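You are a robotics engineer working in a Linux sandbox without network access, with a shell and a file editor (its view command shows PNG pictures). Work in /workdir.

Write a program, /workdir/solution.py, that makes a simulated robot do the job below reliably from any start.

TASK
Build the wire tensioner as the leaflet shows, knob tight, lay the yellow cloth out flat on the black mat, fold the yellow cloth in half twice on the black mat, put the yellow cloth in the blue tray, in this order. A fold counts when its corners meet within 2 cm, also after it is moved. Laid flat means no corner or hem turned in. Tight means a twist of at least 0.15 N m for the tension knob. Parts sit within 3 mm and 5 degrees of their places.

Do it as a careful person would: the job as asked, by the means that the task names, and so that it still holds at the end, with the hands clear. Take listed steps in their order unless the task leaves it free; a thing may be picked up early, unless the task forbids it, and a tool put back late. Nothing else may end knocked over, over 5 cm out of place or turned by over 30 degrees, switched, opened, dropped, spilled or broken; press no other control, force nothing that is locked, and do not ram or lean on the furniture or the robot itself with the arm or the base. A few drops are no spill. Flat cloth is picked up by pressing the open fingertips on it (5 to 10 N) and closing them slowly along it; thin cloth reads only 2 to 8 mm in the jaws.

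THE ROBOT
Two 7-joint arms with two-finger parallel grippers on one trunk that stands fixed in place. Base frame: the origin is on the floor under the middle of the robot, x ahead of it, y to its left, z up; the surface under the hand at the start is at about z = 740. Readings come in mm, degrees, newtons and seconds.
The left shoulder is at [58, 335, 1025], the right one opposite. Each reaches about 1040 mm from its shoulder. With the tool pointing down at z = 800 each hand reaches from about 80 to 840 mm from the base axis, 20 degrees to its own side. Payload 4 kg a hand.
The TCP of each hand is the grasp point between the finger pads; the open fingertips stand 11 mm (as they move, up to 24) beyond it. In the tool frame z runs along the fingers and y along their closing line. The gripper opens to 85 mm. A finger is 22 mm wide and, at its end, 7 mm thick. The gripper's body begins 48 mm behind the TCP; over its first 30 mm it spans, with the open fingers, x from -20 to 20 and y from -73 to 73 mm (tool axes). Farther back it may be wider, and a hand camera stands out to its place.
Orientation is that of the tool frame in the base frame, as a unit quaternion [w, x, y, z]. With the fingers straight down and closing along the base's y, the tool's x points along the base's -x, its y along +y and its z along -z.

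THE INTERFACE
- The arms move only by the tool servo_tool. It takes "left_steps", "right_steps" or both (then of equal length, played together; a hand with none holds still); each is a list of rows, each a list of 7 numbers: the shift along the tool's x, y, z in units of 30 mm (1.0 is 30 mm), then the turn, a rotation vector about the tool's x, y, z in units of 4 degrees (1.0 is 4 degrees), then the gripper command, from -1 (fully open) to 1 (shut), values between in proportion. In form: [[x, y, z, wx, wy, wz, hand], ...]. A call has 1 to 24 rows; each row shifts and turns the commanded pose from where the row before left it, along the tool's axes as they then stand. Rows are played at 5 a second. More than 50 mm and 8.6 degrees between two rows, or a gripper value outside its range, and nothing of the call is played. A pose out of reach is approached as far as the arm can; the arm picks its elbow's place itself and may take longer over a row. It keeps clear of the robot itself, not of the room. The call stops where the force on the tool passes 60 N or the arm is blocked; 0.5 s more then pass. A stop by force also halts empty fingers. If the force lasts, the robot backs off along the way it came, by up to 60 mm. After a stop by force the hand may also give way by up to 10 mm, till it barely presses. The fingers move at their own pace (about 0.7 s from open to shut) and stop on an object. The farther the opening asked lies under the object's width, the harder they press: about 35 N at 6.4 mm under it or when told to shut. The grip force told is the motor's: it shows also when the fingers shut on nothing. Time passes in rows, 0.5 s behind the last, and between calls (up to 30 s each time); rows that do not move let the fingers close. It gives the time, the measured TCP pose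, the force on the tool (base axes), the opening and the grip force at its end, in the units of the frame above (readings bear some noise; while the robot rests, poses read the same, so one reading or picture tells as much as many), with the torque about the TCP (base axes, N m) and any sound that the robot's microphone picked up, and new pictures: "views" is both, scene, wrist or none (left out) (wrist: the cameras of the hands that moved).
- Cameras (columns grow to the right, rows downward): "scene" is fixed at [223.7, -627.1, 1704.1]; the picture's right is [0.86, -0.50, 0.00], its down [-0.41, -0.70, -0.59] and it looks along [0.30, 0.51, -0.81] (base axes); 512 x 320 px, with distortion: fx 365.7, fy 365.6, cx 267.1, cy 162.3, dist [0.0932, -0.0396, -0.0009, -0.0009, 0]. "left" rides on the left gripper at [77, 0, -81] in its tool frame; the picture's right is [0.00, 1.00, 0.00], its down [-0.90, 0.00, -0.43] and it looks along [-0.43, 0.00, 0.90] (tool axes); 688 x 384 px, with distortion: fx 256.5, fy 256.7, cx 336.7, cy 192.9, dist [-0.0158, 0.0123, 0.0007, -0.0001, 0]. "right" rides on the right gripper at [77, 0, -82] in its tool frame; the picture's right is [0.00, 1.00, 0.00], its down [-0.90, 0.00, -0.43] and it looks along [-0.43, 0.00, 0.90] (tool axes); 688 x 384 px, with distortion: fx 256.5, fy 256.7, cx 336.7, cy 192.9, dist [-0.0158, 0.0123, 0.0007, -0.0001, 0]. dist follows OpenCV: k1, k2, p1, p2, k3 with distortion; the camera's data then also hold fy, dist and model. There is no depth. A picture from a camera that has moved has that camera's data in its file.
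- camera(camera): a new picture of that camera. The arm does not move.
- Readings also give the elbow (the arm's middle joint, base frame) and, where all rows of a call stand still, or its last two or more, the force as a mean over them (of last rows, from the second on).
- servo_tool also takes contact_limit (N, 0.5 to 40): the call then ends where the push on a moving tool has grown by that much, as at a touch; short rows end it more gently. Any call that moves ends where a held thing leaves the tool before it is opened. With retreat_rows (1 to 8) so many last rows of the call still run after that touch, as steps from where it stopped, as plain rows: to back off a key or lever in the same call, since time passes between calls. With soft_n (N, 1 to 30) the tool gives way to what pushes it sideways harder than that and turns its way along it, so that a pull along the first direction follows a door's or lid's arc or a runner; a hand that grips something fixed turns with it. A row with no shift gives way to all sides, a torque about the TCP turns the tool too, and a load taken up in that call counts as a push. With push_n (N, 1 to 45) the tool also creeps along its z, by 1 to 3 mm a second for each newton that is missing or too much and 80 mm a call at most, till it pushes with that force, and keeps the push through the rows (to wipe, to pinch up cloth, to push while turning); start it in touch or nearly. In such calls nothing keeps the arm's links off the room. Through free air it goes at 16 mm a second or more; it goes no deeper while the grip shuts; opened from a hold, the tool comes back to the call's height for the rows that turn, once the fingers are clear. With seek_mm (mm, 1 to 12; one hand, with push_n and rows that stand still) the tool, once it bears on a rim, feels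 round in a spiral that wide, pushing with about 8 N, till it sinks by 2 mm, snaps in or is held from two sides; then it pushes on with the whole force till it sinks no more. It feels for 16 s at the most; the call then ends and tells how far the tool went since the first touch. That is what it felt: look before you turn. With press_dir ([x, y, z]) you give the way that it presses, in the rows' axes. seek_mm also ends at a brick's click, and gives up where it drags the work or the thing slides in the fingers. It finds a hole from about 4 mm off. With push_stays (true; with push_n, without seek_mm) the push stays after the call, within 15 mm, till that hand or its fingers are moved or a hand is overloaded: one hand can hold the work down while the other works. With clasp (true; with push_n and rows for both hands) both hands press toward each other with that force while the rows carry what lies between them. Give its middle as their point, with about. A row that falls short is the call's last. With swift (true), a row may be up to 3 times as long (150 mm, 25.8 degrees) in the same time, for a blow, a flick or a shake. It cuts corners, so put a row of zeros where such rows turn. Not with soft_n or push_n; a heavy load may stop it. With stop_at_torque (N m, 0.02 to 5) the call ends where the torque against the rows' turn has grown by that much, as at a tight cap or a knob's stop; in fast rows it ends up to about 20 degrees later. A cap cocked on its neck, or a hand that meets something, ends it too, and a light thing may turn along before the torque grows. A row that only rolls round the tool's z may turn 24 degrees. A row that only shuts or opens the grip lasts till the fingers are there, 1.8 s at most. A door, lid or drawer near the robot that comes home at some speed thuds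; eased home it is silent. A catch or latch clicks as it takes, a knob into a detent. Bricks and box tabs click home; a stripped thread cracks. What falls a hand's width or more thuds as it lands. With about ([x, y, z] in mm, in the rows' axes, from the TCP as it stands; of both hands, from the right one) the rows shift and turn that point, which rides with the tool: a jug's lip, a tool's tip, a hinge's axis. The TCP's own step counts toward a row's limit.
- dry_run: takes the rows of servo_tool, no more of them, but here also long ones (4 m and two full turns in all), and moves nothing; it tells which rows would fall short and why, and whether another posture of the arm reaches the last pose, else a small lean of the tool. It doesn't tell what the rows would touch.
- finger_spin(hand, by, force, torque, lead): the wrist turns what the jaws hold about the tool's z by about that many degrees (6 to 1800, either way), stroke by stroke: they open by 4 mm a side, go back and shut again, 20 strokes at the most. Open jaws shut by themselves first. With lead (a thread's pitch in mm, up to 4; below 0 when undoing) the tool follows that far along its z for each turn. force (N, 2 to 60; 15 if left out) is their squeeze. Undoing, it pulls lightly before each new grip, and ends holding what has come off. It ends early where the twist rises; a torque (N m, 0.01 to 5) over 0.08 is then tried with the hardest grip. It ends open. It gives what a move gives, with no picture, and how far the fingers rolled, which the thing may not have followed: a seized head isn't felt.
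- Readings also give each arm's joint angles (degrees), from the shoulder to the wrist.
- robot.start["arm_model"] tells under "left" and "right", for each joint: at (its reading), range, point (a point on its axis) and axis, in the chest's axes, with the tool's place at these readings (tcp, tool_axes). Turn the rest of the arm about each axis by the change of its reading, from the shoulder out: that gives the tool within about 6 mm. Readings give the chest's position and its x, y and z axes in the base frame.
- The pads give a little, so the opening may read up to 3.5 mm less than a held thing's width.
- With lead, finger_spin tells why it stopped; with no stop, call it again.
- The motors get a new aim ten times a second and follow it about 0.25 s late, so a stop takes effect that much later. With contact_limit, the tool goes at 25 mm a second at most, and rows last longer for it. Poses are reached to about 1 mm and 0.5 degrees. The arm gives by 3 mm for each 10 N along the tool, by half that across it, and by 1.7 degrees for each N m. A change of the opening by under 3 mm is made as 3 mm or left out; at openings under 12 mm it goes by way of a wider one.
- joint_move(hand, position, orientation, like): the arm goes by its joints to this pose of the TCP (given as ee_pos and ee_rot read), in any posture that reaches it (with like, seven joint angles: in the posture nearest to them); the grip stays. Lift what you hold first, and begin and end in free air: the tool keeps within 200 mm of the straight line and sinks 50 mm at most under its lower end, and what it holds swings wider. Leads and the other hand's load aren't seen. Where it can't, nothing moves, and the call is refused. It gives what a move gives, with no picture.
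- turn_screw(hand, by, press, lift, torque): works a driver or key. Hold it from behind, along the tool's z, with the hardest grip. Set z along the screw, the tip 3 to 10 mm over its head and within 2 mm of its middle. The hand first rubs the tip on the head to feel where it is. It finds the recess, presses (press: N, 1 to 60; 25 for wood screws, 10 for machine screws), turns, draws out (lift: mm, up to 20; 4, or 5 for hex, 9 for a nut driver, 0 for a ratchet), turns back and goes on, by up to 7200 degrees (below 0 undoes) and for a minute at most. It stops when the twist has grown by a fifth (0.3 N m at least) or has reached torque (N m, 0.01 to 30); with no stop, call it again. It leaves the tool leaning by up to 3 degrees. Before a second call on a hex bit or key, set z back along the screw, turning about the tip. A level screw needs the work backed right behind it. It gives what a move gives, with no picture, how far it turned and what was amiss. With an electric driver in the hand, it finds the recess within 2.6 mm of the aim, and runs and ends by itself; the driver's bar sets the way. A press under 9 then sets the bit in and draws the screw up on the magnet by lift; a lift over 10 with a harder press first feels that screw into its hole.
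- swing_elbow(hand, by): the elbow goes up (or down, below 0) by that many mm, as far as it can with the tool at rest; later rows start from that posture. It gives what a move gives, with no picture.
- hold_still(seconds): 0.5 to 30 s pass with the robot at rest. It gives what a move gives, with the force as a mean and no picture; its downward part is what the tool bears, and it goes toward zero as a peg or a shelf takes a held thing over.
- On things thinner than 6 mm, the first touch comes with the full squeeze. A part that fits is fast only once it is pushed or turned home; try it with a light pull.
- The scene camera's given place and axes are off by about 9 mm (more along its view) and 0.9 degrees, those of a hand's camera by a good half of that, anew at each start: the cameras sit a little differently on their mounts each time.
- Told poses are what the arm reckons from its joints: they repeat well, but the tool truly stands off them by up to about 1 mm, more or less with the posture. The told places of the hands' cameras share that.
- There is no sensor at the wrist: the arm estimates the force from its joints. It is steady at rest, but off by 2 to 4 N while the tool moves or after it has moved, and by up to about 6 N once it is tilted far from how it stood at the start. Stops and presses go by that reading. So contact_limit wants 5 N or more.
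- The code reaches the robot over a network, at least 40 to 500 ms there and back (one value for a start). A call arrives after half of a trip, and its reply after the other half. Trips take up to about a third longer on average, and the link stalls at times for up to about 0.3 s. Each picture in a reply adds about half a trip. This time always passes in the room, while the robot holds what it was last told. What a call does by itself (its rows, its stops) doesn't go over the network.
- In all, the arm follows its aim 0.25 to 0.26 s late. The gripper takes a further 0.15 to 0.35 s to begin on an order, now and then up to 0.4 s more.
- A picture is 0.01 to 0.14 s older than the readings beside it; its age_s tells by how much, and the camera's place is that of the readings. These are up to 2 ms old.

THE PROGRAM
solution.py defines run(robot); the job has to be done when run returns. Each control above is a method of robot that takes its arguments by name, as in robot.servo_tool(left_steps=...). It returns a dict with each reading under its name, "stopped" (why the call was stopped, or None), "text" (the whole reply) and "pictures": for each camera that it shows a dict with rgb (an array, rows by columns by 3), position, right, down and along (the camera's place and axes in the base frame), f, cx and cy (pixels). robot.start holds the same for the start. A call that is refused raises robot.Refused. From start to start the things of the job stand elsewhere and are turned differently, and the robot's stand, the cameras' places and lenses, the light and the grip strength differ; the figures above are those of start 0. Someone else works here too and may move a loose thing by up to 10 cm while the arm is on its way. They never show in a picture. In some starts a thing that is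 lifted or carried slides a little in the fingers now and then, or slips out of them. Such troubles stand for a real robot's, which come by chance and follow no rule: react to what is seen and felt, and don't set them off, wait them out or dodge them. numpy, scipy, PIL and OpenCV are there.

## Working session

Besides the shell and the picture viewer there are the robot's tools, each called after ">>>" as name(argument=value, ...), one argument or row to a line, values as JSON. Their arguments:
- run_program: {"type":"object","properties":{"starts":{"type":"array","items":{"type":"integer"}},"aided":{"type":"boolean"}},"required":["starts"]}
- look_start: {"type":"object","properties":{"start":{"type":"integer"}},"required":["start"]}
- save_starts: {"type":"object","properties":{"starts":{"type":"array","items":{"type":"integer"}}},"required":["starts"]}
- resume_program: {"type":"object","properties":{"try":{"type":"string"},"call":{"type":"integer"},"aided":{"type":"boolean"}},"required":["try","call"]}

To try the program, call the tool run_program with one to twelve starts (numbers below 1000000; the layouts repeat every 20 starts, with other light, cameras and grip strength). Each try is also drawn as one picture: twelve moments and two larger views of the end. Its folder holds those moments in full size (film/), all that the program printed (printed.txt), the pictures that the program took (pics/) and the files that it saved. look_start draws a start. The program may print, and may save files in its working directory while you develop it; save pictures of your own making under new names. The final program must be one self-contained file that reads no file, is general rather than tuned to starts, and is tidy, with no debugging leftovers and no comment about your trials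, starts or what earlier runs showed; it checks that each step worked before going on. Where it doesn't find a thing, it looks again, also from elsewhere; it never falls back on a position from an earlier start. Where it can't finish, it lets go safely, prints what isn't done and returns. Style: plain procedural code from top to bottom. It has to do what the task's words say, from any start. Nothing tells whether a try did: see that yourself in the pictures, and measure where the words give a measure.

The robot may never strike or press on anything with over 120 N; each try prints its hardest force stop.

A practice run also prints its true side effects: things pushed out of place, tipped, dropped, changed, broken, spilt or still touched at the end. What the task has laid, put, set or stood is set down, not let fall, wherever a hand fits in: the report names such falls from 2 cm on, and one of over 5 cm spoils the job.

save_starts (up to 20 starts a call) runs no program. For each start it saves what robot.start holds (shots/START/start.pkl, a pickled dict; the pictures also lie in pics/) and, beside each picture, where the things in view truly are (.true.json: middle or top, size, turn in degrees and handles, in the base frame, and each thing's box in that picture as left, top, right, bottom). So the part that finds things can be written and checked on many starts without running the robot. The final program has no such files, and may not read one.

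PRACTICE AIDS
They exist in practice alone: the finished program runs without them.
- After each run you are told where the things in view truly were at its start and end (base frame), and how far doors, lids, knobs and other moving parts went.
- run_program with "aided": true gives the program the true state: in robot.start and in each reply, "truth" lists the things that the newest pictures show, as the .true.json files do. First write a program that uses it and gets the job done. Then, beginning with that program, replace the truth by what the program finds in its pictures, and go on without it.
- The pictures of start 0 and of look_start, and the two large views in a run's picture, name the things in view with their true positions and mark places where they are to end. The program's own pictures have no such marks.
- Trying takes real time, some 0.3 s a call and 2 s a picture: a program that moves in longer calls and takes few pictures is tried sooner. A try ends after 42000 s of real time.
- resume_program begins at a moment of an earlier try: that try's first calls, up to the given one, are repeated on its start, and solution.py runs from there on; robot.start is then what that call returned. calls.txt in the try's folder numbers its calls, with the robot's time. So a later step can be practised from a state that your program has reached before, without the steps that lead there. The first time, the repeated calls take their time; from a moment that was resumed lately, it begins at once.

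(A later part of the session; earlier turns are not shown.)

```bash
cd /workdir/dev; cat p5*.py p6*.py
```

```text
# ---------------------------------------------------------------- seeing the cloth

LONG_SIDE, SHORT_SIDE = 340.0, 300.0


def yellow_in(picture, centre, half, z):
    """Where a top view shows the cloth's colour, where it is valid, and the place of each of its pixels."""
    rgb, valid, origin = top_view(picture, centre, half, z)
    places = origin + np.moveaxis(np.indices(valid.shape), 0, -1)
    red, green, blue = np.moveaxis(blur(rgb, 0.7) + 4, -1, 0)
    wood = world["wood"] + 4
    yellower = green - blue * wood[1] / wood[2]
    yellow = (yellower > 0.08 * green) & (ndimage.maximum_filter(yellower, 5) > 0.2 * green) & (green - blue > 15)
    warm = (red - blue > 0.25 * red) & (red - blue > 15) & (within_rectangle(places, world["mat"]) > 5)
    past_blur = red - blue > 0.35 * ndimage.maximum_filter(red - blue, 5)
    return (yellow | warm) & past_blur & (red > green) & valid, valid, places


def cloth_in(pictures, centre, half, height=1.0):
    """The outline of the cloth, each spot taken from the nearest camera that sees it; None if there is hardly any."""
    yellow, nearest = False, np.inf
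    for picture in pictures:
        seen, valid, places = yellow_in(picture, centre, half, world["mat_z"] + height)
        away = np.where(valid, np.linalg.norm(places - picture["position"][:2], axis=-1), np.inf)
        yellow, nearest = np.where(away < nearest, seen, yellow), np.minimum(away, nearest)
    patch = largest(closed(opened(yellow, 1), 3))
    return outline_of(patch, places[0, 0]) if patch.sum() > 2500 else None


def area_of(outline):
    return cv2.contourArea(np.float32(outline))


def outline_of(patch, origin):
    """Points a millimetre apart round a patch, anticlockwise."""
    points = max(cv2.findContours(np.uint8(patch), cv2.RETR_EXTERNAL, cv2.CHAIN_APPROX_NONE)[0], key=len)[:, 0, ::-1]
    points = ndimage.gaussian_filter1d(points + origin, 1.5, axis=0, mode="wrap")
    if cv2.contourArea(np.float32(points), oriented=True) < 0:
        points = points[::-1]
    points = np.vstack([points, points[:1]])
    run = np.append(0, np.cumsum(np.linalg.norm(np.diff(points, axis=0), axis=1)))
    return np.column_stack([np.interp(np.arange(0, run[-1], 1.0), run, points[:, k]) for k in (0, 1)])


def tips_of(outline):
    """The outline's pointed places, each with how much it looks like a corner of the cloth lying flat (0 to 1)."""
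    ahead, behind = np.roll(outline, -22, 0) - outline, np.roll(outline, 22, 0) - outline
    angles = np.degrees(np.angle((behind @ [1, 1j]) / (ahead @ [1, 1j]))) % 360
    tips = []
    for index in np.flatnonzero((angles < 130) & (angles == ndimage.minimum_filter1d(angles, 45, mode="wrap"))):
        sides, middles, crooked = [], [], 0.0
        for way in (1, -1):
            points = outline.take(index + way * np.arange(5, 45), 0, mode="wrap")
            _, spread, axes = np.linalg.svd(points - points.mean(0), full_matrices=False)
            sides.append(axes[0] * np.sign(axes[0] @ (points[-1] - points[0])))
            middles.append(points.mean(0))
            crooked += spread[1] / np.sqrt(len(points))
        angle = (bearing(sides[1]) - bearing(sides[0])) % 360
        run = np.linalg.lstsq(np.column_stack([sides[0], -sides[1]]), middles[1] - middles[0], rcond=None)[0]
        blunt = np.linalg.norm(outline - middles[0] - run[0] * sides[0], axis=1).min()
        doubt = (max(angle - 95, 0) / 15) ** 2 + (max(80 - angle, 0) / 50) ** 2 + (max(blunt - 2, 0) / 8) ** 2 + (crooked / 3) ** 2
        tips.append({"at": outline[index], "index": index, "angle": angle, "blunt": blunt, "score": 1 / (1 + doubt),
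                     "inward": unit(unit(ahead[index]) + unit(behind[index]))})
    return tips


def stretch_of(outline, first, last):
    """The outline from one tip on to another."""
    return outline.take(first["index"] + np.arange((last["index"] - first["index"]) % len(outline) + 1), 0, mode="wrap")


def inward_of(stretch):
    """The direction from a stretch of outline into the cloth."""
    return heading(bearing(stretch[-1] - stretch[0]) + 90)


def corners_of(outline):
    """The four outermost points of an outline that is taken for a rectangle: near right, far right, far left, near left."""
    angle = wrap(cv2.minAreaRect(np.float32(outline))[2], 90)
    return np.array([outline[np.argmax(outline @ heading(angle - 135 + 90 * k))] for k in range(4)])


def sides_of(outline):
    """The distances between those corners: right, far, left and near side."""
    corners = corners_of(outline)
    return np.linalg.norm(np.roll(corners, -1, 0) - corners, axis=1)


def full_sides(outline):
    """The cloth's own depth and width as it lies."""
    sides = sides_of(outline)
    return np.array((LONG_SIDE, SHORT_SIDE) if sides[0] + sides[2] > sides[1] + sides[3] else (SHORT_SIDE, LONG_SIDE))


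def corners_show(outline, blunt):
    """Whether all four corners are square and no blunter than this."""
    tips = [tip for tip in tips_of(outline) if 65 < tip["angle"] < 112 and tip["blunt"] < blunt]
    return all(any(distance(tip["at"], corner) < 8 for tip in tips) for corner in corners_of(outline))


def outward_at(corners, k):
    return -unit(unit(corners[k - 1] - corners[k]) + unit(corners[k - 3] - corners[k]))


def corner_end(outline, near, outward):
    """The middle of the outline's end in this direction near a place, and how much of a square corner is missing there."""
    away = np.linalg.norm(outline - near, axis=1)
    points, side = outline[away < away.min() + 60], heading(bearing(outward) + 90)
    reach = (points @ outward).max()
    across = points[points @ outward > reach - 7] @ side
    return reach * outward + (across.min() + across.max()) / 2 * side, np.ptp(across) / 2 - 7


def deepest_dent(outline):
    """How far the outline draws in from the lines between its corners."""
    frame = np.float32(corners_of(outline))
    return max(cv2.pointPolygonTest(frame, (float(x), float(y)), True) for x, y in outline[::3])


def lies_flat(outline):
    """Whether the outline is that of the whole cloth, with every corner and every hem out."""
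    lacking = np.tile(full_sides(outline), 2) - sides_of(outline)
    log("flat?", lacking, corners_show(outline, 6), round(deepest_dent(outline), 1), round(area_of(outline) / LONG_SIDE / SHORT_SIDE, 3), [round(t["blunt"], 1) for t in tips_of(outline)])
    return (corners_show(outline, 7) and lacking.max() < 12 and deepest_dent(outline) < 13
            and area_of(outline) > 0.955 * LONG_SIDE * SHORT_SIDE)


def on_mat(outline):
    return within_rectangle(outline, world["mat"]).min() > -2


def look_at_mat():
    """Look down on the mat with both hands. Returns the cloth's outline, or None."""
    poses = {}
    for hand in HANDS:
        arm[hand]["grip"] = -1.0
        xy = (min(world["mat"]["middle"][0], 560), world["mat"]["middle"][1] + 10 + 100 * SIDE[hand])
        poses[hand] = viewing_pose(xy, world["table"] + 380, 90 * SIDE[hand], 10)
    if not cross_over(poses, over_stud(), step=48, within=15) or any(map(contorted, HANDS)):
        for hand in HANDS:
            park(hand)
        cross_over(poses, over_stud(), step=48, within=15)
    return cloth_in([shoot(hand) for hand in HANDS], world["mat"]["middle"], 330)


# ---------------------------------------------------------------- handling the cloth

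PINCH_GAP, PINCH_INSET, PINCH_FORCE = 48.0, 12, 9.0
ROUNDS = 60


def pinch_from(place, direction, share=1.0, gap=PINCH_GAP):
    """A pinch with one fingertip at this place and the other a gap away; share is how much of the way the first one sweeps."""
    return {"at": place + gap / 2 * unit(direction), "line": bearing(direction), "gap": gap, "share": share}


def pinch_along_hem(stretch, inward):
    """A pinch that gathers the corner at the start of a stretch of outline along its hem."""
    along = unit(stretch[PINCH_INSET + 48] - stretch[PINCH_INSET])
    return pinch_from(stretch[PINCH_INSET] + 9 * unit(inward - along * (inward @ along)), along)


def pinch_across_tip(outline, index, gap=PINCH_GAP):
    """A pinch that takes a point of the outline from both sides."""
    before, after = outline.take([index - 35, index + 35], 0, mode="wrap")
    across = unit(after - before)
    inward = heading(bearing(across) + 90)
    middle = (before + after) / 2
    middle = middle + max(20 - (middle - outline[index]) @ inward, 0) * inward
    return pinch_from(middle - gap / 2 * across, across, 0.5, gap)


def room_at(xy, yaw, gap):
    """The least distance from a hand that works on the mat here to the things that stand round it."""
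    low, tall = foot_obstacles()
    return room_for_hand(xy, yaw, gap, low + [(world["rims"], 8)], tall + [(world["leaflet"], -35)])


def fit_hand(hand, pinch, turn, goal):
    """The pinch with a yaw at which this hand can make it and then bring it, turned by so much, to the goal; or None."""
    options = []
    for yaw in np.arange(-540, 540, 180) + (pinch["line"] + 90) % 180:
        strain = max(abs(yaw - middle_yaw(hand, pinch["at"])), abs(yaw + turn - middle_yaw(hand, goal)))
        room = room_at(pinch["at"], yaw, pinch["gap"])
        if strain < 163 and room > 4 and reaches(hand, tip_pose(hand, pinch["at"], 0, yaw, level=True)):
            room = min(room, *(room_at(goal + (x, 0), yaw + turn, pinch["gap"]) for x in (-40, 0, 40)))
            options.append((strain + 4 * max(25 - room, 0), yaw))
    return dict(pinch, yaw=min(options)[1]) if options else None


def sweep_jaws(pinches, opening, force):
    """Shut or open the jaws slowly with the fingertips pressed on the cloth, each finger going its share of the way."""
    steps = {}
    for hand, pinch in pinches.items():
        shares = np.concatenate([np.zeros(3), np.linspace(0, 1, 12), [1]])
        gaps = (pinch["gap"] + 6) * shares if opening else pinch["gap"] * (1 - shares)
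        drift = (pinch["share"] - 0.5) * np.sign(heading(pinch["line"]) @ heading(pinch["yaw"] + 90))
        steps[hand + "_steps"] = [[0.0, float(drift * (before - gap) / 30), 0.0, 0.0, 0.0, 0.0, grip_for(gap)]
                                  for before, gap in zip(gaps, gaps[1:])]
        arm[hand]["grip"] = grip_for(gaps[-1])
    if note(bot.servo_tool(**steps, push_n=force))["stopped"]:
        set_jaws({hand: pinch["gap"] * opening for hand, pinch in pinches.items()}, 5)


def fingertips(hand):
    """The place over which the hand's shut fingertips stand."""
    return (arm[hand]["pose"][:3] + tip_reach(0) * axes_of(arm[hand]["pose"])[:, 2])[:2]


def gripping(hands):
    return all(0.6 < arm[hand]["gap"] < 30 for hand in hands)


def hover(pinches, height):
    for hand, pinch in pinches.items():
        arm[hand]["grip"] = grip_for(pinch["gap"])
    poses = {hand: tip_pose(hand, pinch["at"], height, pinch["yaw"], level=True) for hand, pinch in pinches.items()}
    return cross_over(poses, over_stud(), step=48)


def pinch_up(pinches, above=28):
    """Press the open fingertips on the cloth and shut them along it. Returns whether every hand has hold of it."""
    if not hover(pinches, above):
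        log("hover missed", [(arm[h]["pose"], pinches[h]) for h in pinches])
        return False
    follow({hand: [tip_pose(hand, pinch["at"], 1, pinch["yaw"], level=True)] for hand, pinch in pinches.items()}, 5, contact_limit=8)
    sweep_jaws(pinches, False, PINCH_FORCE)
    log("pinched", [(h, arm[h]["gap"], arm[h]["pose"].round()) for h in pinches])
    return gripping(pinches)


def finger_pose(xy, height, gap, yaw, lean, toward):
    """The pose with the inner edge of the fingertip that lies toward this side this high over a place."""
    pose = pose_at(xy, world["mat_z"] + height, yaw, lean)
    axes = axes_of(pose)
    pose[:3] -= tip_reach(gap) * axes[:, 2] + gap / 2 * axes[:, 1] * np.sign(axes[:2, 1] @ toward)
    return pose


def work_jaws(hand, pose_for, gaps, **options):
    """Take the jaws from the first of these openings through the others, the hand moving as the poses that go with them do."""
    arm[hand]["grip"] = grip_for(gaps[-1])
    rows = [row_between(pose_for(before), pose_for(gap), grip_for(gap)) for before, gap in zip(gaps, gaps[1:])]
    if note(bot.servo_tool(**{hand + "_steps": rows}, **options))["stopped"]:
        set_jaws({hand: gaps[-1]})


def take_folded_edge(hand, spot, inward, yaw, first, layers):
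    """Set one fingertip on a spot of the cloth and sweep the folded edge up against it with the other. Returns whether it is held.

    The hand leans just so much that the one finger bears the load while the other skims the mat."""
    def pose_for(gap, height=0.0):
        return finger_pose(spot, height, gap, yaw, lean_toward(inward, min(np.degrees(0.9 * layers / (gap + 7)), 10)), inward)

    arm[hand]["grip"] = grip_for(first)
    if not travel(hand, pose_for(first, 40), over_stud(), step=48):
        return False
    lower(hand, pose_for(first, 2), 5, 8)
    work_jaws(hand, pose_for, [first] * 3 + list(np.linspace(first, 0, 15)) + [0], push_n=8)
    log("edge", arm[hand]["gap"]); shoot(hand, "edge")
    return gripping([hand])


def carry(stations, step, holders=None):
    """Take the held cloth through these stations, each a pose for every hand.

    Returns whether the hands, or the holders among them, have come to the last one and still hold it."""
    hands = list(stations[0])
    for attempt in range(5):
        follow({hand: [poses[hand] for poses in stations] for hand in hands}, step)
        misses = [max(miss(hand, poses[hand]) for hand in hands) for poses in stations]
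        if misses[-1] < 10 or not gripping(holders or hands):
            break
        log("short", [(stations[-1][h].round(), arm[h]["pose"].round(), arm[h]["joints"].round()) for h in hands], DBG["reply"]["text"].split("time_s")[0][:200])
        stations = stations[min(np.argmin(misses) + attempt % 2, len(stations) - 1):]
    return gripping(holders or hands) and misses[-1] < 25


def let_go():
    """Set down on the mat whatever the hands still hold, and open them."""
    holders = [hand for hand in HANDS if gripping([hand])]
    if len(holders) == 1 and arm[holders[0]]["pose"][2] > world["mat_z"] + 50:
        hand = holders[0]
        other = HANDS[hand == "left"]
        park(other)
        drape(hand, arm[hand]["pose"][3], arm[hand]["pose"][2] - world["mat_z"])
    elif holders:
        follow({hand: [tip_pose(hand, arm[hand]["pose"], 8, arm[hand]["pose"][3])] for hand in holders}, 20, contact_limit=8)
    set_jaws({hand: 60 for hand in HANDS})


# ---------------------------------------------------------------- laying the cloth out flat

def drape_line(hand):
    """Where this hand ends when it drapes the cloth across the mat, and the direction in which it goes."""
    middle = world["mat"]["middle"]
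    return np.array([min(middle[0] + 150, 700), middle[1] + 10 + 130 * SIDE[hand]]), heading(38 * SIDE[hand])


def drape(hand, yaw, length):
    """Let the cloth hang from one hand and trail it out over the mat, so that its lowest corner ends up showing."""
< truncated lines 304-398 >
...(hand, pinch, turn, middle + (way * (depth / 2 - 30), 150 * SIDE[hand]))
                  for hand, pinch in zip(HANDS, (first, second))}
        if abs(turn) < 115 and all(fitted.values()):
            return {"pinches": fitted, "turn": turn, "way": way, "middle": middle, "depth": depth, "ridges": ridges}
    return None


def pair_poses(middle, half, turn, height, yaws, level=False, lean=(0.0, 0.0)):
    """Poses for both hands, half this far to either side of a middle; unturned, the left one lies toward +y."""
    return {hand: tip_pose(hand, middle + half * heading(turn + 90 * SIDE[hand]), height, yaws[hand] + turn, level, lean) for hand in HANDS}


def held_pair():
    """The middle between both hands' fingertips, half their distance, how far the pair is turned, and their yaws if it were not."""
    left, right = map(fingertips, HANDS)
    turn = wrap(bearing(left - right) - 90)
    return (left + right) / 2, distance(left, right) / 2, turn, {hand: arm[hand]["pose"][3] - turn for hand in HANDS}


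def lift_pair(goal, goal_turn, height, taut):
    """Raise the cloth between both hands and bring it, hanging free, over the goal. Returns whether they still hold it.

    If it slips from one hand before it has left the mat, the other lays it back."""
    middle, half, turn, yaws = held_pair()
    via = (middle + world["mat"]["middle"]) / 2 if distance(middle, goal) > 150 else middle
    count, lying = int(abs(goal_turn - turn) // 25) + 1, pair_poses(middle, half, turn, 6, yaws)
    half += taut
    stations = [pair_poses((middle + via) / 2, half, turn, 0.45 * height, yaws), pair_poses(via, half, turn, height, yaws)]
    for share in np.arange(1, count + 1) / count:
        stations.append(pair_poses(via + share * (goal - via), half, turn + share * (goal_turn - turn), height, yaws))
    if carry(stations, 35):
        return True
    if arm["left"]["pose"][2] < world["mat_z"] + 0.85 * height:
        follow({hand: [lying[hand]] for hand in HANDS}, 25)
    return False


def draw_taut(height, longest):
    """Draw the hands apart, at most this far, till the cloth pulls. Returns half the distance at which it is just taut."""
    middle, half, turn, yaws = held_pair()
    if 2 * half < longest:
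        follow({hand: [pose] for hand, pose in pair_poses(middle, longest / 2, turn, height, yaws).items()}, 4, contact_limit=5)
    log("taut", round(half), round(held_pair()[1]), round(longest / 2), [(arm[h]["force"][1], arm[h]["gap"]) for h in HANDS])
    return max(held_pair()[1] - 8, half)


def spread(job):
    """Lift the cloth by two pinches, touch it down on a shallow slope and trail it out over the mat.

    Returns whether it was held by the ends of a diagonal."""
    pinches, depth, ridges, forward = job["pinches"], job["depth"], job["ridges"], np.array([job["way"], 0.0])
    limit = 175 if job["way"] > 0 else world["mat"]["middle"][0] + 222
    start = job["middle"] - min(job["way"] * (job["middle"][0] - limit), depth / 2 + 110) * forward
    hanging = depth - PINCH_GAP - 7 if ridges else min(depth + 31, LONG_SIDE - 9)
    taut = np.clip((LONG_SIDE + SHORT_SIDE - depth - 14 - distance(*(pinch["at"] for pinch in pinches.values()))) / 2, 0, 20)
    if not (pinch_up(pinches) and lift_pair(start, 0, hanging + 16, taut if ridges else 0)):
        let_go()
        return False
    _, half, _, yaws = held_pair()
    if ridges:
        yaws = {hand: yaw + wrap(90 - yaw, 180) for hand, yaw in yaws.items()}
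    else:
        beyond = sum(PINCH_INSET + PINCH_GAP if pinch["share"] == 1 else 22 for pinch in pinches.values())
        half = draw_taut(hanging + 16, np.hypot(LONG_SIDE, SHORT_SIDE) - beyond - 30)
        depth = 240 if 2 * half + beyond > 385 else LONG_SIDE if 2 * half + beyond < 318 else SHORT_SIDE
        hanging = depth - 9
        log("span", round(2 * half + beyond), job["depth"], depth)
    end = job["middle"] + (hanging - depth / 2) * forward
    while half > 80 and min(room_at(end - back * forward + (0, SIDE[hand] * half), yaws[hand], PINCH_GAP)
                            for hand in HANDS for back in (0, 50)) < 6:
        half -= 10

    def poses(stations):
        return [pair_poses(end - back * forward, half, 0, height, yaws, height < 50, lean_toward(forward, lean))
                for back, height, lean in stations]

    run = distance(start, end)
    trailing = poses([(run, hanging + 16, 0), (0.9 * hanging + 0.1 * run, hanging - 14, 0), (55, 45, 0), (0, 28, 0)])
    landing = poses([(0, 24, 25), (4, 7, 25), (7, 5, 12), (7, 4, 0)] if ridges else [(-4, 3, 0)])
    if not (carry(trailing, 25) and carry(landing, 8)):
        let_go()
        return False
    sweep_jaws(pinches, True, 3)
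    world["last held"] = [end + (depth - hanging) * forward + (0, SIDE[hand] * half) for hand in HANDS]
    return depth < SHORT_SIDE


def press_and_draw(spots, shifts):
    """Press each hand's shut fingers on a spot of the cloth and draw it along the mat."""
    pinches = {hand: fit_hand(hand, {"at": spots[hand], "line": bearing(shifts[hand]), "gap": 0}, 0, spots[hand] + shifts[hand])
               for hand in HANDS}
    if all(pinches.values()) and hover(pinches, 28):
        follow({hand: [tip_pose(hand, spots[hand], 1, pinches[hand]["yaw"], level=True)] for hand in HANDS}, 5, contact_limit=8)
        paths = {hand: [arm[hand]["pose"]] * 3 + [arm[hand]["pose"] + np.pad(shifts[hand], (0, 4))] for hand in HANDS}
        follow(paths, 4, push_n=6)
    else: log("hover missed in draw", pinches)


def pull_hem(outline, far):
    """Press the shut fingers on both corners of the far or the near hem and draw the slack out of the cloth."""
    corners = corners_of(outline)
    ends = corners[[2, 1]] if far else corners[[3, 0]]
    across = unit(ends[0] - ends[1])
    outward = heading(bearing(across) + (-90 if far else 90))
    lacking = np.maximum(np.tile(full_sides(outline), 2) - sides_of(outline) - 4, 0)
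    room = world["mat"]["sides"][0] / 2 - ((ends - world["mat"]["middle"]) @ outward).max()
    overhang = max(8 - within_rectangle(corners[[3, 0]] if far else corners[[2, 1]], world["mat"]).min(), 0)
    pull = np.clip(lacking[::2].max() + 25 + overhang, 8, max(room - 10, 8)) * outward
    widen = min(lacking[1 if far else 3] / 2 + 2, 15) * across
    spots = {hand: end - 11 * outward - 14 * SIDE[hand] * across for hand, end in zip(HANDS, ends)}
    press_and_draw(spots, {hand: pull + SIDE[hand] * widen for hand in HANDS})


def just_held(tip):
    return any(distance(tip["at"], place) < 75 for place in world["last held"])


def hem_spread(outline, tips):
    """The spread by the stretch of outline that looks most like a whole hem, or None."""
    jobs = []
    wide_open = area_of(outline) > 0.7 * LONG_SIDE * SHORT_SIDE
    for first in tips:
        for last in tips:
            stretch = stretch_of(outline, first, last)
            chord = distance(first["at"], last["at"])
            if not (170 < chord < LONG_SIDE + 15 and len(stretch) < min(1.6 * chord, LONG_SIDE + 40)):
                continue
            inward = inward_of(stretch)
            length = min((LONG_SIDE, SHORT_SIDE), key=lambda side: abs(side - len(stretch) + 3))
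            bulge = -((stretch - stretch[0]) @ inward).min()
            score = 1 / (1 + ((length - len(stretch)) / 50) ** 2 + (bulge / 25) ** 2)
            ridges = wide_open and chord > length - 45 and all(65 < tip["angle"] < 115 and tip["blunt"] < 10 for tip in (first, last))
            pinches = []
            for tip, way in ((first, 1), (last, -1)):
                score *= np.sqrt(tip["score"]) * (0.65 if just_held(tip) else 1.0)
                hem, side = (outline.take(tip["index"] + sense * np.arange(70), 0, mode="wrap") for sense in (way, -way))
                if ridges:
                    pinches.append(pinch_along_hem(side, hem[-1] - hem[0]))
                elif distance(hem[60], side[60]) < 62:
                    pinches.append(pinch_across_tip(outline, tip["index"]))
                else:
                    pinches.append(pinch_along_hem(hem, inward))
            job = plan_spread(pinches, inward, LONG_SIDE + SHORT_SIDE - length, ridges)
            if job:
                jobs.append(dict(job, score=score * (1 - abs(job["turn"]) / 1000)))
    return max(jobs, key=lambda job: job["score"], default=None)


def diagonal_spread(outline):
    """The spread by the two ends of the cloth if it lies stretched out from corner to corner, or None."""
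    apart = np.linalg.norm(outline[::3, None] - outline[None, ::3], axis=-1)
    ends = 3 * np.array(np.unravel_index(apart.argmax(), apart.shape))
    if apart.max() < 365:
        return None
    across = heading(bearing(outline[ends[0]] - outline[ends[1]]) + 90)
    pinches = [pinch_across_tip(outline, end) for end in ends]
    return plan_spread(pinches, across * -np.sign(across[0]), 240) or plan_spread(pinches, across * np.sign(across[0]), 240)


def drape_by_tip(outline, tips, skip):
    """Drape the cloth from one of its tips, the most corner-like but for so many. Returns whether a hand could get at one."""
    tips = [tip for tip in tips if not just_held(tip)] or tips
    tips = sorted(tips, key=lambda tip: -tip["score"])
    for tip in tips[skip % len(tips):] + tips if tips else []:
        for hand in HANDS:
            end, way = drape_line(hand)
            turn = wrap(bearing(-way) - bearing(tip["inward"]))
            pinch = fit_hand(hand, pinch_across_tip(outline, tip["index"]), turn, end)
            if pinch:
                park(HANDS[hand == "left"])
                if pinch_up({hand: pinch}):
                    drape(hand, pinch["yaw"] + turn, 440)
                else:
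                    let_go()
                return True
    return False


def is_ear(missing):
    return 6.5 < missing < 30


def shows_ear(outline):
    corners = corners_of(outline)
    return any(is_ear(corner_end(outline, corners[k], outward_at(corners, k))[1]) for k in range(4))


def ears_of(outline):
    """Look at each corner from just outside it. Returns those that are turned in: hand, place, outward direction, depth."""
    corners, ears = corners_of(outline), []
    for pair in ((2, 1), (3, 0)):
        for hand in HANDS:
            arm[hand]["grip"] = -1.0
        cross_over({hand: viewing_pose(corners[k] + 40 * outward_at(corners, k), world["table"] + 260, 90 * SIDE[hand], 20)
                    for hand, k in zip(HANDS, pair)}, over_stud(), step=48, within=15)
        for hand, k in zip(HANDS, pair):
            seen, outward = cloth_in([shoot(hand)], corners[k], 110), outward_at(corners, k)
            end, missing = corner_end(outline if seen is None else seen, corners[k], outward)
            tear("corner", k, end, outward, missing)
            if is_ear(missing):
                ears.append((hand, end - max(12 - missing, 0) * outward, outward, max(missing, 12)))
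    return ears


def nip_ear(hand, spot, yaw, height):
    """Shut the jaws just clear of the cloth, on a tip that stands up from it. Returns whether they hold a single layer."""
    arm[hand]["grip"] = grip_for(56)
    go(hand, tip_pose(hand, spot, 40, yaw, level=True))
    go(hand, tip_pose(hand, spot, height, yaw, level=True), step=8, within=0.8)
    set_jaws({hand: 0}, 12)
    hold(hand, 2)
    log("nip", arm[hand]["gap"])
    return 0.6 < arm[hand]["gap"] < 2.1


def bend_back(hand, hinge, outward, depth):
    """Straighten a corner's tip that stays turned in, by bending it as far the other way.

    A tip that lies underneath is first brought to the top by turning the whole corner over."""
    pinch = fit_hand(hand, {"at": hinge, "line": bearing(outward), "gap": 56}, 0, hinge - 135 * outward)
    park(HANDS[hand == "left"])
    if pinch is None or not hover({hand: pinch}, 40):
        log("no room for ear")
        return
    yaw = pinch["yaw"]

    def along(*stations):
        return carry([{hand: tip_pose(hand, hinge - back * outward, height, yaw, lean=lean_toward(outward, lean))}
                      for back, height, lean in stations], 10)

    def let_fall(toward):
        work_jaws(hand, lambda gap: finger_pose(hinge, 0, gap, yaw, arm[hand]["pose"][4:], -toward), [0, 15, 30, 45, 45])
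        go(hand, at_height(hand, arm[hand]["pose"][2] + 35), step=10)

    if nip_ear(hand, hinge, yaw, 3.5):
        along((10, 25, 0), (45, 42, 0), (85, 20, 0), (92, 6, 0))
        tsee("over", hand)
        along((80, 28, 0), (45, 42, -10), (16, 28, -25))
    else:
        set_jaws({hand: 56})
        if take_folded_edge(hand, hinge - (depth + 10) * outward, -outward, yaw, depth + 24, 1):
            along((depth + 25, 30, 0), (depth + 54, 36, 0), (depth + 98, 8, 0))
            let_fall(-outward)
            if nip_ear(hand, hinge - (2 * depth + 109) * outward, yaw, 5) or gripping([hand]):
                along((110, 35, 0), (55, 45, 0), (8, 20, 0), (0, 4, 0))
    let_fall(outward)


def lay_flat():
    """Work the cloth open on the mat till it lies flat. Returns its outline.

    Draped from a corner it shows the opposite one; spread by both it is a triangle; spread by a hem it opens."""
    best_share, stalls, drapes, bends, triangle, pulls = 0.0, 0, 0, 0, False, []
    for _ in range(ROUNDS):
        outline = look_at_mat()
        tlog("VIEW")
        if outline is None or np.mean(within_rectangle(outline, world["mat"]) > -25) < 0.5:
            fetch_cloth()
            continue
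        share = area_of(outline) / LONG_SIDE / SHORT_SIDE
        if share > 0.8: log("true", *flatness())
        ears = ears_of(outline) if share > 0.87 and bends < 3 and (lies_flat(outline) or shows_ear(outline)) else []
        for ear in ears:
            bend_back(*ear)
        if ears:
            bends, pulls = bends + 1, pulls or [False, True]
            continue
        if share > 0.8 and lies_flat(outline) and on_mat(outline):
            return outline
        if share > 0.8 and pulls and corners_show(outline, 9):
            log("pull", pulls)
            pull_hem(outline, pulls.pop())
            continue
        stalls = 0 if share > best_share + 0.02 else stalls + 1
        best_share = max(best_share, share)
        tips = tips_of(outline)
        hem = hem_spread(outline, tips)
        diagonal = None if triangle or share > 0.6 else diagonal_spread(outline)
        least = 0.03 if triangle or share > 0.6 else 0.6 if diagonal else 0.4
        job = hem if hem and hem["score"] > least else diagonal
        log("choice", round(share, 2), stalls, hem and round(hem["score"], 2), bool(diagonal), job and (job is hem, round(job["turn"]), job["way"], job["depth"], job["ridges"]))
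        if job and stalls < (8 if share > 0.8 else 3):
            triangle, bends, pulls = spread(job), 0, [job["way"] < 0, job["way"] > 0]
            continue
        if not drape_by_tip(outline, tips, drapes // 3):
            fetch_cloth()
        best_share, stalls, drapes, triangle, pulls = 0.0, 0, drapes + 1, False, []
    raise Trouble("the cloth does not lie flat")
```

```bash
cd /workdir/dev; cat p1*.py; cat cl.py dbg.py
```

```text
"""Build the wire tensioner, lay the cloth out flat, fold it twice and put it in the tray.

Lengths are in mm, angles in degrees and forces in newtons, all in the base frame.
A pose is [x, y, z, yaw, lean about x, lean about y]; all angles zero is fingers straight down.
"""
import cv2
import numpy as np
from scipy import ndimage
from scipy.optimize import least_squares
from scipy.spatial.transform import Rotation

HANDS = ("left", "right")
SIDE = {"left": 1, "right": -1}
DOWN = np.diag([-1.0, 1.0, -1.0])
CAMERA_OFFSET = 77.0
SHOULDER = {hand: np.array([58.0, 335.0 * SIDE[hand], 1025.0]) for hand in HANDS}
WRIST_BEHIND_TCP, WRIST_REACH = 310.0, 728.0

bot = None
arm = {hand: {"pose": np.zeros(6), "grip": -1.0, "mount": np.zeros(6)} for hand in HANDS}
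world = {"table": 740.0, "mat_z": 742.0, "wood": np.array([130.0, 90.0, 55.0]), "parts": [], "foot": None,
         "rims": np.zeros((0, 2)), "last held": []}


class Trouble(Exception):
    """A step that could not be done."""


# ---------------------------------------------------------------- geometry

def unit(v):
    v = np.asarray(v, float)
    return v / max(np.linalg.norm(v), 1e-9)


def heading(angle):
    return np.array([np.cos(np.radians(angle)), np.sin(np.radians(angle))])


def bearing(v):
    return float(np.degrees(np.arctan2(v[1], v[0])))


def wrap(angle, period=360.0):
    return (angle + period / 2) % period - period / 2


def distance(a, b):
    return float(np.linalg.norm(np.asarray(a, float)[:2] - np.asarray(b, float)[:2]))


def pose_at(xy, z, yaw, lean=(0.0, 0.0)):
    return np.array([xy[0], xy[1], z, yaw, lean[0], lean[1]], float)


def lean_toward(direction, angle):
    """The lean that swings the fingertips toward a level direction."""
    d = unit(direction[:2])
    return angle * np.array([d[1], -d[0]])


def axes_of(pose):
    lean = Rotation.from_rotvec([pose[4], pose[5], 0.0], degrees=True)
    return (lean * Rotation.from_euler("z", pose[3], degrees=True)).as_matrix() @ DOWN


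def pose_from(position, axes, near_yaw):
    lean = lean_toward(axes[:, 2], np.degrees(np.arccos(np.clip(-axes[2, 2], -1, 1))))
    upright = Rotation.from_rotvec([*-lean, 0.0], degrees=True).as_matrix() @ axes
    return pose_at(position, position[2], near_yaw + wrap(bearing(-upright[:, 0]) - near_yaw), lean)


def tip_reach(gap):
    """How far the fingertips stand beyond the TCP at this opening."""
    return float(np.interp(gap, [0, 17, 25, 34, 42, 55, 68, 85], [24.3, 24.5, 24.2, 23.3, 22.5, 20.1, 17, 11]))


def grip_for(gap):
    return float(np.clip(1 - gap / 42.5, -1, 1))


def middle_yaw(hand, xy):
    """The yaw in the middle of the wrist's range at this place."""
    return bearing(xy[:2] - SHOULDER[hand][:2]) + 165 * SIDE[hand]


def wrist_yaws(hand, xy, yaw, period=180.0):
    """The yaws, a period apart, that the wrist reaches at this place; the nearest to its present one first."""
    middle = middle_yaw(hand, xy)
    options = np.arange(middle - 150 + (yaw - middle + 150) % period, middle + 150, period)
    return sorted(options, key=lambda option: abs(option - arm[hand]["pose"][3]))


def reaches(hand, pose):
    return np.linalg.norm(pose[:3] - WRIST_BEHIND_TCP * axes_of(pose)[:, 2] - SHOULDER[hand]) < WRIST_REACH


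def tip_pose(hand, xy, height, yaw, level=False, lean=(0.0, 0.0)):
    """The pose that holds the shut fingertips this high over the mat, pointing down or as little outward as the reach asks.

    If level, the tool leans only about its closing line, so that both fingertips stay equally high."""
    outward = xy[:2] - SHOULDER[hand][:2]
    if level:
        outward = heading(yaw) * np.copysign(1, heading(yaw) @ outward)
    for angle in range(0, 26 if level else 56, 2):
        pose = pose_at(xy, world["mat_z"] + height + 0.18 * angle + 0.14 * np.hypot(*lean), yaw, lean_toward(outward, angle) + lean)
        pose[:3] -= tip_reach(0) * axes_of(pose)[:, 2]
        if reaches(hand, pose):
            break
    return pose


# ---------------------------------------------------------------- motion

def note(reply):
    """Keep the readings of a reply."""
    for hand in HANDS:
        if hand + "_ee_pos" in reply:
            state, position = arm[hand], reply[hand + "_ee_pos"]
            state["joints"] = np.array(reply[hand + "_joint angles"], float)
            wound = middle_yaw(hand, position) - SIDE[hand] * state["joints"][6]
            w, x, y, z = reply[hand + "_ee_rot"]
            state["pose"] = pose_from(position, Rotation.from_quat([x, y, z, w]).as_matrix(), wound)
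            state["elbow"] = np.array(reply[hand + "_elbow"], float)
            state["gap"] = reply[hand + "_finger_gap"]
            state["squeeze"] = reply[hand + "_gripper_force"]
            state["force"] = np.array(reply.get(hand + "_mean force", reply[hand + "_force"]), float)
            state["torque"] = np.array(reply[hand + "_ft_torque"], float)
    return reply


def row_between(a, b, grip):
    axes = axes_of(a)
    turn = Rotation.from_matrix(axes.T @ axes_of(b)).as_rotvec(degrees=True)
    return [float(v) for v in (*(axes.T @ (b[:3] - a[:3]) / 30), *(turn / 4), grip)]


def plan(paths, step):
    """Cut the hands' paths (equally many poses each) into equally many short steps."""
    tracks = {hand: [arm[hand]["pose"]] for hand in paths}
    for goals in zip(*paths.values()):
        moves = [np.asarray(goal, float) - tracks[hand][-1] for hand, goal in zip(paths, goals)]
        count = max(max(np.linalg.norm(m[:3]) / step, (abs(m[3]) + np.hypot(m[4], m[5])) / 8.3) for m in moves)
        count = max(1, int(np.ceil(count)))
        for hand, m in zip(paths, moves):
            start = tracks[hand][-1]
            tracks[hand] += [start + m * (k + 1) / count for k in range(count)]
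    return tracks


def follow(paths, step=40.0, **options):
    """Move the hands along their paths together. Returns why the motion stopped, or None."""
    tracks = plan(paths, step)
    count = len(next(iter(tracks.values()))) - 1
    for first in range(0, count, 24):
        last = min(first + 24, count)
        steps = {}
        for hand, track in tracks.items():
            steps[hand + "_steps"] = [row_between(track[k], track[k + 1], arm[hand]["grip"]) for k in range(first, last)]
        reply = note(bot.servo_tool(**steps, **options))
        if reply["stopped"]:
            return reply["stopped"]
        if last < count and any(miss(hand, track[last]) > 25 for hand, track in tracks.items()):
            return "fell short"
    return None


def miss(hand, pose):
    """How far the hand is from a pose, a degree counted as a millimetre."""
    return float(np.linalg.norm(arm[hand]["pose"] - pose))


def move(paths, step=40.0, within=4.0):
    """Move the hands through free air and make sure that they arrive. Returns whether they did."""
    ends = {hand: path[-1:] for hand, path in paths.items()}
    stopped = follow(paths, step)
    for _ in range(3):
        if stopped or all(miss(hand, ends[hand][0]) <= within for hand in paths):
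            break
        stopped = follow(ends, step)
    return all(miss(hand, ends[hand][0]) <= max(within, 2.0) for hand in paths)


def go(hand, *path, **options):
    return move({hand: path}, **options)


def lower(hand, pose, step, limit):
    """Move toward a pose till the hand bears on something, going on after stops that were no touch. Returns whether it does."""
    for _ in range(4):
        before = arm[hand]["pose"].copy()
        if not follow({hand: [pose]}, step, contact_limit=limit):
            return False
        if miss(hand, before) < 2.5 or miss(hand, pose) < 5:
            break
    return True


def at_height(hand, z):
    pose = arm[hand]["pose"].copy()
    pose[2] = z
    return pose


def travel(hand, pose, height, **options):
    """Rise to at least this height, cross over and come down to the pose."""
    path = [at_height(hand, height)] if arm[hand]["pose"][2] < height - 3 else []
    if pose[2] < height:
        path.append(pose_at(pose, height, pose[3], pose[4:]))
    return go(hand, *path, pose, **options)


def cross_over(poses, height, **options):
    """The same for several hands at once."""
    paths = {}
    for hand, pose in poses.items():
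        paths[hand] = [at_height(hand, max(height, arm[hand]["pose"][2])), pose_at(pose, max(height, pose[2]), pose[3], pose[4:]), pose]
    return move(paths, **options)


def set_jaws(gaps, rows=1, **options):
    """Bring the jaws to these openings, evenly over so many rows."""
    steps = {}
    for hand, gap in gaps.items():
        grips = np.linspace(arm[hand]["grip"], grip_for(gap), rows + 1)[1:]
        steps[hand + "_steps"] = [[0.0] * 6 + [float(g)] for g in grips]
        arm[hand]["grip"] = grip_for(gap)
    return note(bot.servo_tool(**steps, **options))


def hold(hand, rows, **options):
    """Rows that stand still, for the options that press or feel."""
    return note(bot.servo_tool(**{hand + "_steps": [[0.0] * 6 + [arm[hand]["grip"]]] * rows}, **options))


def roll(hand, angle, step, **options):
    """Turn the hand about its own axis, clockwise as seen from behind it. Returns why it stopped, or None."""
    count = int(np.ceil(abs(angle) / step))
    rows = [[0.0] * 5 + [float(angle / count / 4), arm[hand]["grip"]]] * count
    return note(bot.servo_tool(**{hand + "_steps": rows}, **options))["stopped"]


def rest(seconds=0.5):
    return note(bot.hold_still(seconds=seconds))


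def park_pose(hand):
    return pose_at([380, 430 * SIDE[hand]], 1060, 90 * SIDE[hand])


def reset_posture(hand):
    """Bring the arm by its joints to its parking pose, elbow up and wrist well inside its range.

    Where it finds no way, the hand first goes in line with the forearm, from where the wrist can bend to either side."""
    pose = park_pose(hand)
    x, y, z, w = Rotation.from_matrix(axes_of(pose)).as_quat()
    for _ in range(3):
        try:
            note(bot.joint_move(hand=hand, position=[float(v) for v in pose[:3]], orientation=[w, x, y, z],
                                like=[-35, 12, -25, 98, 5, 72, 85]))
            return
        except bot.Refused:
            here = arm[hand]["pose"]
            wrist = here[:3] - WRIST_BEHIND_TCP * axes_of(here)[:, 2]
            forearm = unit(wrist - arm[hand]["elbow"])
            straight = pose_at(wrist, wrist[2], here[3], lean_toward(forearm, min(np.degrees(np.arccos(-forearm[2])), 85)))
            straight[:3] += WRIST_BEHIND_TCP * axes_of(straight)[:, 2]
            go(hand, straight, step=48, within=15)
            log("straight", arm[hand]["joints"], arm[hand]["pose"])


def contorted(hand):
    """Whether the wrist or the elbow has swung over to its other side."""
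    joints = arm[hand]["joints"]
    return joints[5] < 20 or abs(joints[4]) > 80 or abs(joints[2]) > 100


def park(hand):
    if not travel(hand, park_pose(hand), 960, step=48, within=15) or contorted(hand):
        log("posture", hand, arm[hand]["joints"], arm[hand]["pose"])
        reset_posture(hand)


def feel_surface(hand, xy):
    """The height of the bare surface here, by a touch with the shut fingers."""
    yaw = arm[hand]["pose"][3]
    arm[hand]["grip"] = 1.0
    travel(hand, pose_at(xy, world["table"] + 45, yaw), 900)
    if not follow({hand: [pose_at(xy, world["table"] + 5, yaw)]}, 2.5, contact_limit=7):
        raise Trouble("no surface under the hand")
    return arm[hand]["pose"][2] - tip_reach(0)


# ---------------------------------------------------------------- cameras

def shoot(hand):
    """A picture from a hand's camera, with the pose and opening that the hand had."""
    picture = dict(bot.camera(camera=hand)["pictures"][hand], hand=hand, gap=arm[hand]["gap"])
    offset, turn = arm[hand]["camera"]
    axes = np.column_stack([picture["right"], picture["down"], picture["along"]]) @ turn.T
    picture["pose"] = pose_from(picture["position"] - axes @ offset, axes, arm[hand]["pose"][3])
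    return picture


def note_cameras(reply):
    """Keep where each camera is meant to sit in its tool's frame."""
    for hand in HANDS:
        picture, pose = reply["pictures"][hand], arm[hand]["pose"]
        seen_axes = np.column_stack([picture["right"], picture["down"], picture["along"]])
        arm[hand]["camera"] = (axes_of(pose).T @ (picture["position"] - pose[:3]), axes_of(pose).T @ seen_axes)


def camera_frame(picture, mount=None):
    """The camera's place and its axes (as columns), corrected for how it sits on its mount."""
    mount = arm[picture["hand"]]["mount"] if mount is None else mount
    axes = np.column_stack([picture["right"], picture["down"], picture["along"]])
    return picture["position"] + axes @ mount[:3], axes @ Rotation.from_rotvec(mount[3:], degrees=True).as_matrix()


def project(picture, points, mount=None):
    place, axes = camera_frame(picture, mount)
    seen = (np.asarray(points, float) - place) @ axes
    depth = np.maximum(seen[..., 2], 1.0)
    x, y = np.clip(seen[..., 0] / depth, -2, 2), np.clip(seen[..., 1] / depth, -2, 2)
    k1, k2, p1, p2, k3 = picture["dist"]
    r2 = x * x + y * y
    scale = 1 + r2 * (k1 + r2 * (k2 + r2 * k3))
    u = x * scale + 2 * p1 * x * y + p2 * (r2 + 2 * x * x)
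    v = y * scale + p1 * (r2 + 2 * y * y) + 2 * p2 * x * y
    return np.stack([picture["f"] * u + picture["cx"], picture["fy"] * v + picture["cy"]], -1)


def rays(picture, pixels, mount=None):
    """The camera's place and the directions in which it sees these pixels."""
    place, axes = camera_frame(picture, mount)
    lens = np.array([[picture["f"], 0, picture["cx"]], [0, picture["fy"], picture["cy"]], [0, 0, 1]])
    flat = cv2.undistortPoints(np.asarray(pixels, float).reshape(-1, 1, 2), lens, np.asarray(picture["dist"], float))
    return place, np.column_stack([flat.reshape(-1, 2), np.ones(len(flat))]) @ axes.T


def on_level(picture, pixels, z, mount=None):
    place, directions = rays(picture, pixels, mount)
    return place + directions * ((z - place[2]) / directions[:, 2])[:, None]


def with_z(points, z):
    points = np.asarray(points, float)
    return np.concatenate([points[..., :2], np.full(points.shape[:-1] + (1,), float(z))], -1)


def sample(image, pixels):
    pixels = np.asarray(pixels, np.float32)
    grid = pixels.reshape(-1, pixels.shape[-2], 2)
    values = cv2.remap(image, grid[..., 0], grid[..., 1], cv2.INTER_LINEAR)
    return values.reshape(pixels.shape[:-1] + image.shape[2:])


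def clear_of_fingers(picture):
    """1 where the hand's own fingers do not hide the picture."""
    height, width = picture["rgb"].shape[:2]
    mask = np.ones((height, width), np.float32)
    half = picture["gap"] / 2
    for side in (-1, 1):
        outline = [(half * 1.85 - 24, 196 + half * 0.6), (half * 2.15 + 42, 196 + half * 0.6),
                   (half * 3.3 + 70, 255 + half * 1.1), (half * 3.0 + 240, 345 + half * 0.4),
                   (half * 3.0 + 240, height), (half * 1.85 - 24, height)]
        cv2.fillPoly(mask, [np.int32([(picture["cx"] + side * u, v) for u, v in outline])], 0)
    mask[-32:, 200:-200] = 0
    mask[[0, -1]] = 0
    mask[:, [0, -1]] = 0
    return mask


def top_view(picture, centre, half, z, scale=1.0):
    """The level z seen from straight above: rows run along x, columns along y, scale mm apart.

    Returns the colours, where they are valid, and the place of the first pixel."""
    offsets = np.arange(-half, half + scale / 2, scale)
    grid = np.stack(np.meshgrid(centre[0] + offsets, centre[1] + offsets, indexing="ij"), -1)
    pixels = project(picture, with_z(grid, z))
    return sample(picture["rgb"].astype(np.float32), pixels), sample(clear_of_fingers(picture), pixels) > 0.99, grid[0, 0]


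def viewing_pose(xy, height, yaw, back=0.0):
    """The pose that holds the camera this high straight over a place, the tool tipped back by so much."""
    pose = pose_at(xy, height, yaw, lean_toward(heading(yaw), -back))
    pose[:3] -= axes_of(pose) @ [CAMERA_OFFSET, 0, -81]
    return pose
def variant(robot):
    return int(abs(robot.start["left_ee_pos"][0] * 10 + robot.start["right_ee_pos"][1] * 10))
def tlog(tag):
    c = tcloth()
    if c: log(tag, c[0].round().astype(int).tolist(), c[1], c[2], [round(arm[h]["gap"], 1) for h in HANDS])
def apart():
    c = tcloth()[0]; d = lambda i, j: round(float(np.linalg.norm(c[i] - c[j])))
    return {"03": d(0, 3), "12": d(1, 2), "01": d(0, 1), "max": max(d(i, j) for i in range(4) for j in range(i))}
def tsee(tag, cam="right"):
    truth_of(bot.camera(camera=cam)); tlog(tag)
def flatness():
    c, share, top = tcloth(); s = np.linalg.norm(np.roll(c, -1, 0) - c, axis=1)
    return "open %.2f top %.0f short" % (share, top - 742), (np.array([300, 340, 300, 340]) - s).round().astype(int).tolist()
def both(tag):
    for hand in HANDS: shoot(hand, tag)
def tshear():
    c = tcloth()[0][:, :2]; q = c - c.mean(0); c = c[[int(np.argmax(q @ k)) for k in ((-1, -1), (1, -1), (1, 1), (-1, 1))]]
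    return shear_of(np.roll(c, int(distance(c[0], c[1]) > distance(c[1], c[2])), 0))
def closeups(corner, out, tag, views=((15, 150, 10), (85, 140, 20))):
    arm["left"]["grip"] = -1.0
    for n, (off, h, back) in enumerate(views):
        yaw = wrist_yaws("left", corner, out + 180, 360.0)
        if not yaw: continue
        pose = viewing_pose(corner + off * heading(out), world["table"] + h, yaw[0], back)
        if not reaches("left", pose) or room_for_hand(pose[:2], pose[3], 85, [], [(world["leaflet"], -35)]) < 8: log("no closeup", n); continue
        travel("left", pose, over_stud(), step=48, within=15); shoot("left", tag + "_d%d" % n)
def peek(tag, outline):
    if outline is None: return log(tag, None)
    if tag == "FOLD1": name_layers(outline)
    DBG["holder"] = "left"
    tlayers(tag, None); c = corners_of(outline)
    if tag == "FOLD1" and 0.42 < area_of(outline) / 340 / 300 < 0.62:
        park("right"); closeups(c[1], bearing(c[1] - c[0]) - 45, tag, ((50, 150, 15),)); closeups(c[2], bearing(c[2] - c[3]) + 45, tag, ((50, 150, 15),))
    if tag in ("FOLD2", "TRAY") and 0.2 < area_of(outline) / 340 / 300 < 0.34:
        k = int(tag == "FOLD2"); park("right"); closeups(c[k], bearing(c[k] - c[k + 2]), tag)
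def truly_met():
    return apart()["max"] <= 20
def tlayers(tag, cam):
    if cam: shoot(cam, tag)
    if not tcloth(): return
    c = tcloth()[0]
    if "order" not in DBG: return tlog(tag)
    c = c[DBG["order"]]; far = heading(DBG["far"]); R = np.array([[*far, 0], [far[1], -far[0], 0], [0, 0, 1]]); f = lambda v: (v @ R.T).round().astype(int).tolist()
    h = DBG.get("holder", "left"); tip = arm[h]["pose"][:3] + 24.3 * axes_of(arm[h]["pose"])[:, 2]
    log(tag, c[0].round().astype(int).tolist(), f(c[1:] - c[0]), "tip", f(c[2:] - tip), "max", apart()["max"], "open", tcloth()[1], "top", tcloth()[2], "gap", [round(arm[h]["gap"], 1) for h in HANDS])
def name_layers(outline):
    c = tcloth()[0]; o = np.argsort(c[:, 1]); a, b = sorted(o[:2], key=lambda i: c[i, 2])
    near = lambda i: min(o[2:], key=lambda j: (abs(i - j) == 2))
    DBG["order"] = [a, b, near(b), near(a)]; k = corners_of(outline); DBG["far"] = bearing(k[1] - k[0]); DBG["holder"] = "left"
def tear(tag, k, end, outward, missing):
    if not tcloth(): return log(tag, k, round(missing, 1))
    t = tcloth()[0]; j = int(np.argmin([distance(end, q) for q in t]))
    if j % 2 or missing > 5: log(tag, k, "own", j, "missing %.1f in %.0f z %.0f" % (missing, (end - t[j, :2]) @ outward, t[j, 2] - 743))


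# ---------------------------------------------------------------- dev only
import pickle, time
np.set_printoptions(precision=1, suppress=True, linewidth=200)
DBG = {"n": 0, "truth": {}, "t0": time.time(), "time": 0}
_note = note
def note(reply):
    DBG["time"] = reply.get("time_s", DBG["time"]); DBG["reply"] = reply
    odd = [k + ":" + str(v) for k, v in reply.items() if "sound" in k or "hear" in k]
    if reply.get("stopped") and "torque grew" not in reply["stopped"] and "force on the tool changed" not in reply["stopped"]: odd.append(reply["stopped"])
    if odd: log("!!", *odd)
    return _note(reply)
def truth_of(reply):
    t = reply.get("truth") or []
    if isinstance(t, dict): t = t["things"]
    T = {}
    for x in t: T.setdefault(x["name"], []).append(x)
    DBG["truth"].update(T)
    return T
_shoot = shoot
class _Tap:
    def __init__(s, r): s.r = r; s.Refused = r.Refused; s.start = r.start
    def __getattr__(s, k): return getattr(s.r, k)
    def camera(s, camera):
        DBG["cam"] = s.r.camera(camera=camera); return DBG["cam"]
def begin(robot):
    global bot
    bot = _Tap(robot); note(robot.start)
    if "left" in robot.start.get("pictures", {}) and "right" in robot.start["pictures"]: note_cameras(robot.start)
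def shoot(hand, tag=""):
    picture = _shoot(hand); reply = DBG["cam"]
    import inspect
    DBG["n"] += 1
    name = "s%03d_%s_%s" % (DBG["n"], hand[0], tag or inspect.stack()[1].function)
    T = truth_of(reply)
    meta = {k: v for k, v in picture.items() if k != "rgb"}
    pickle.dump({"pic": meta, "truth": T, "arm": arm, "world": world, "time": DBG["time"]}, open(name + ".pkl", "wb"))
    cv2.imwrite(name + ".png", picture["rgb"][..., ::-1])
    return picture
def log(*a):
    with open("log.txt", "a") as f: print("[%.0f|%.0f|s%d]" % (DBG["time"], time.time() - DBG["t0"], DBG["n"]), *a, file=f)
def tcloth():
    c = DBG["truth"].get("yellow cloth", [None])[0]
    return c and (np.array(c["own_corners"]), c["lies_open"], c["top_z"])
```

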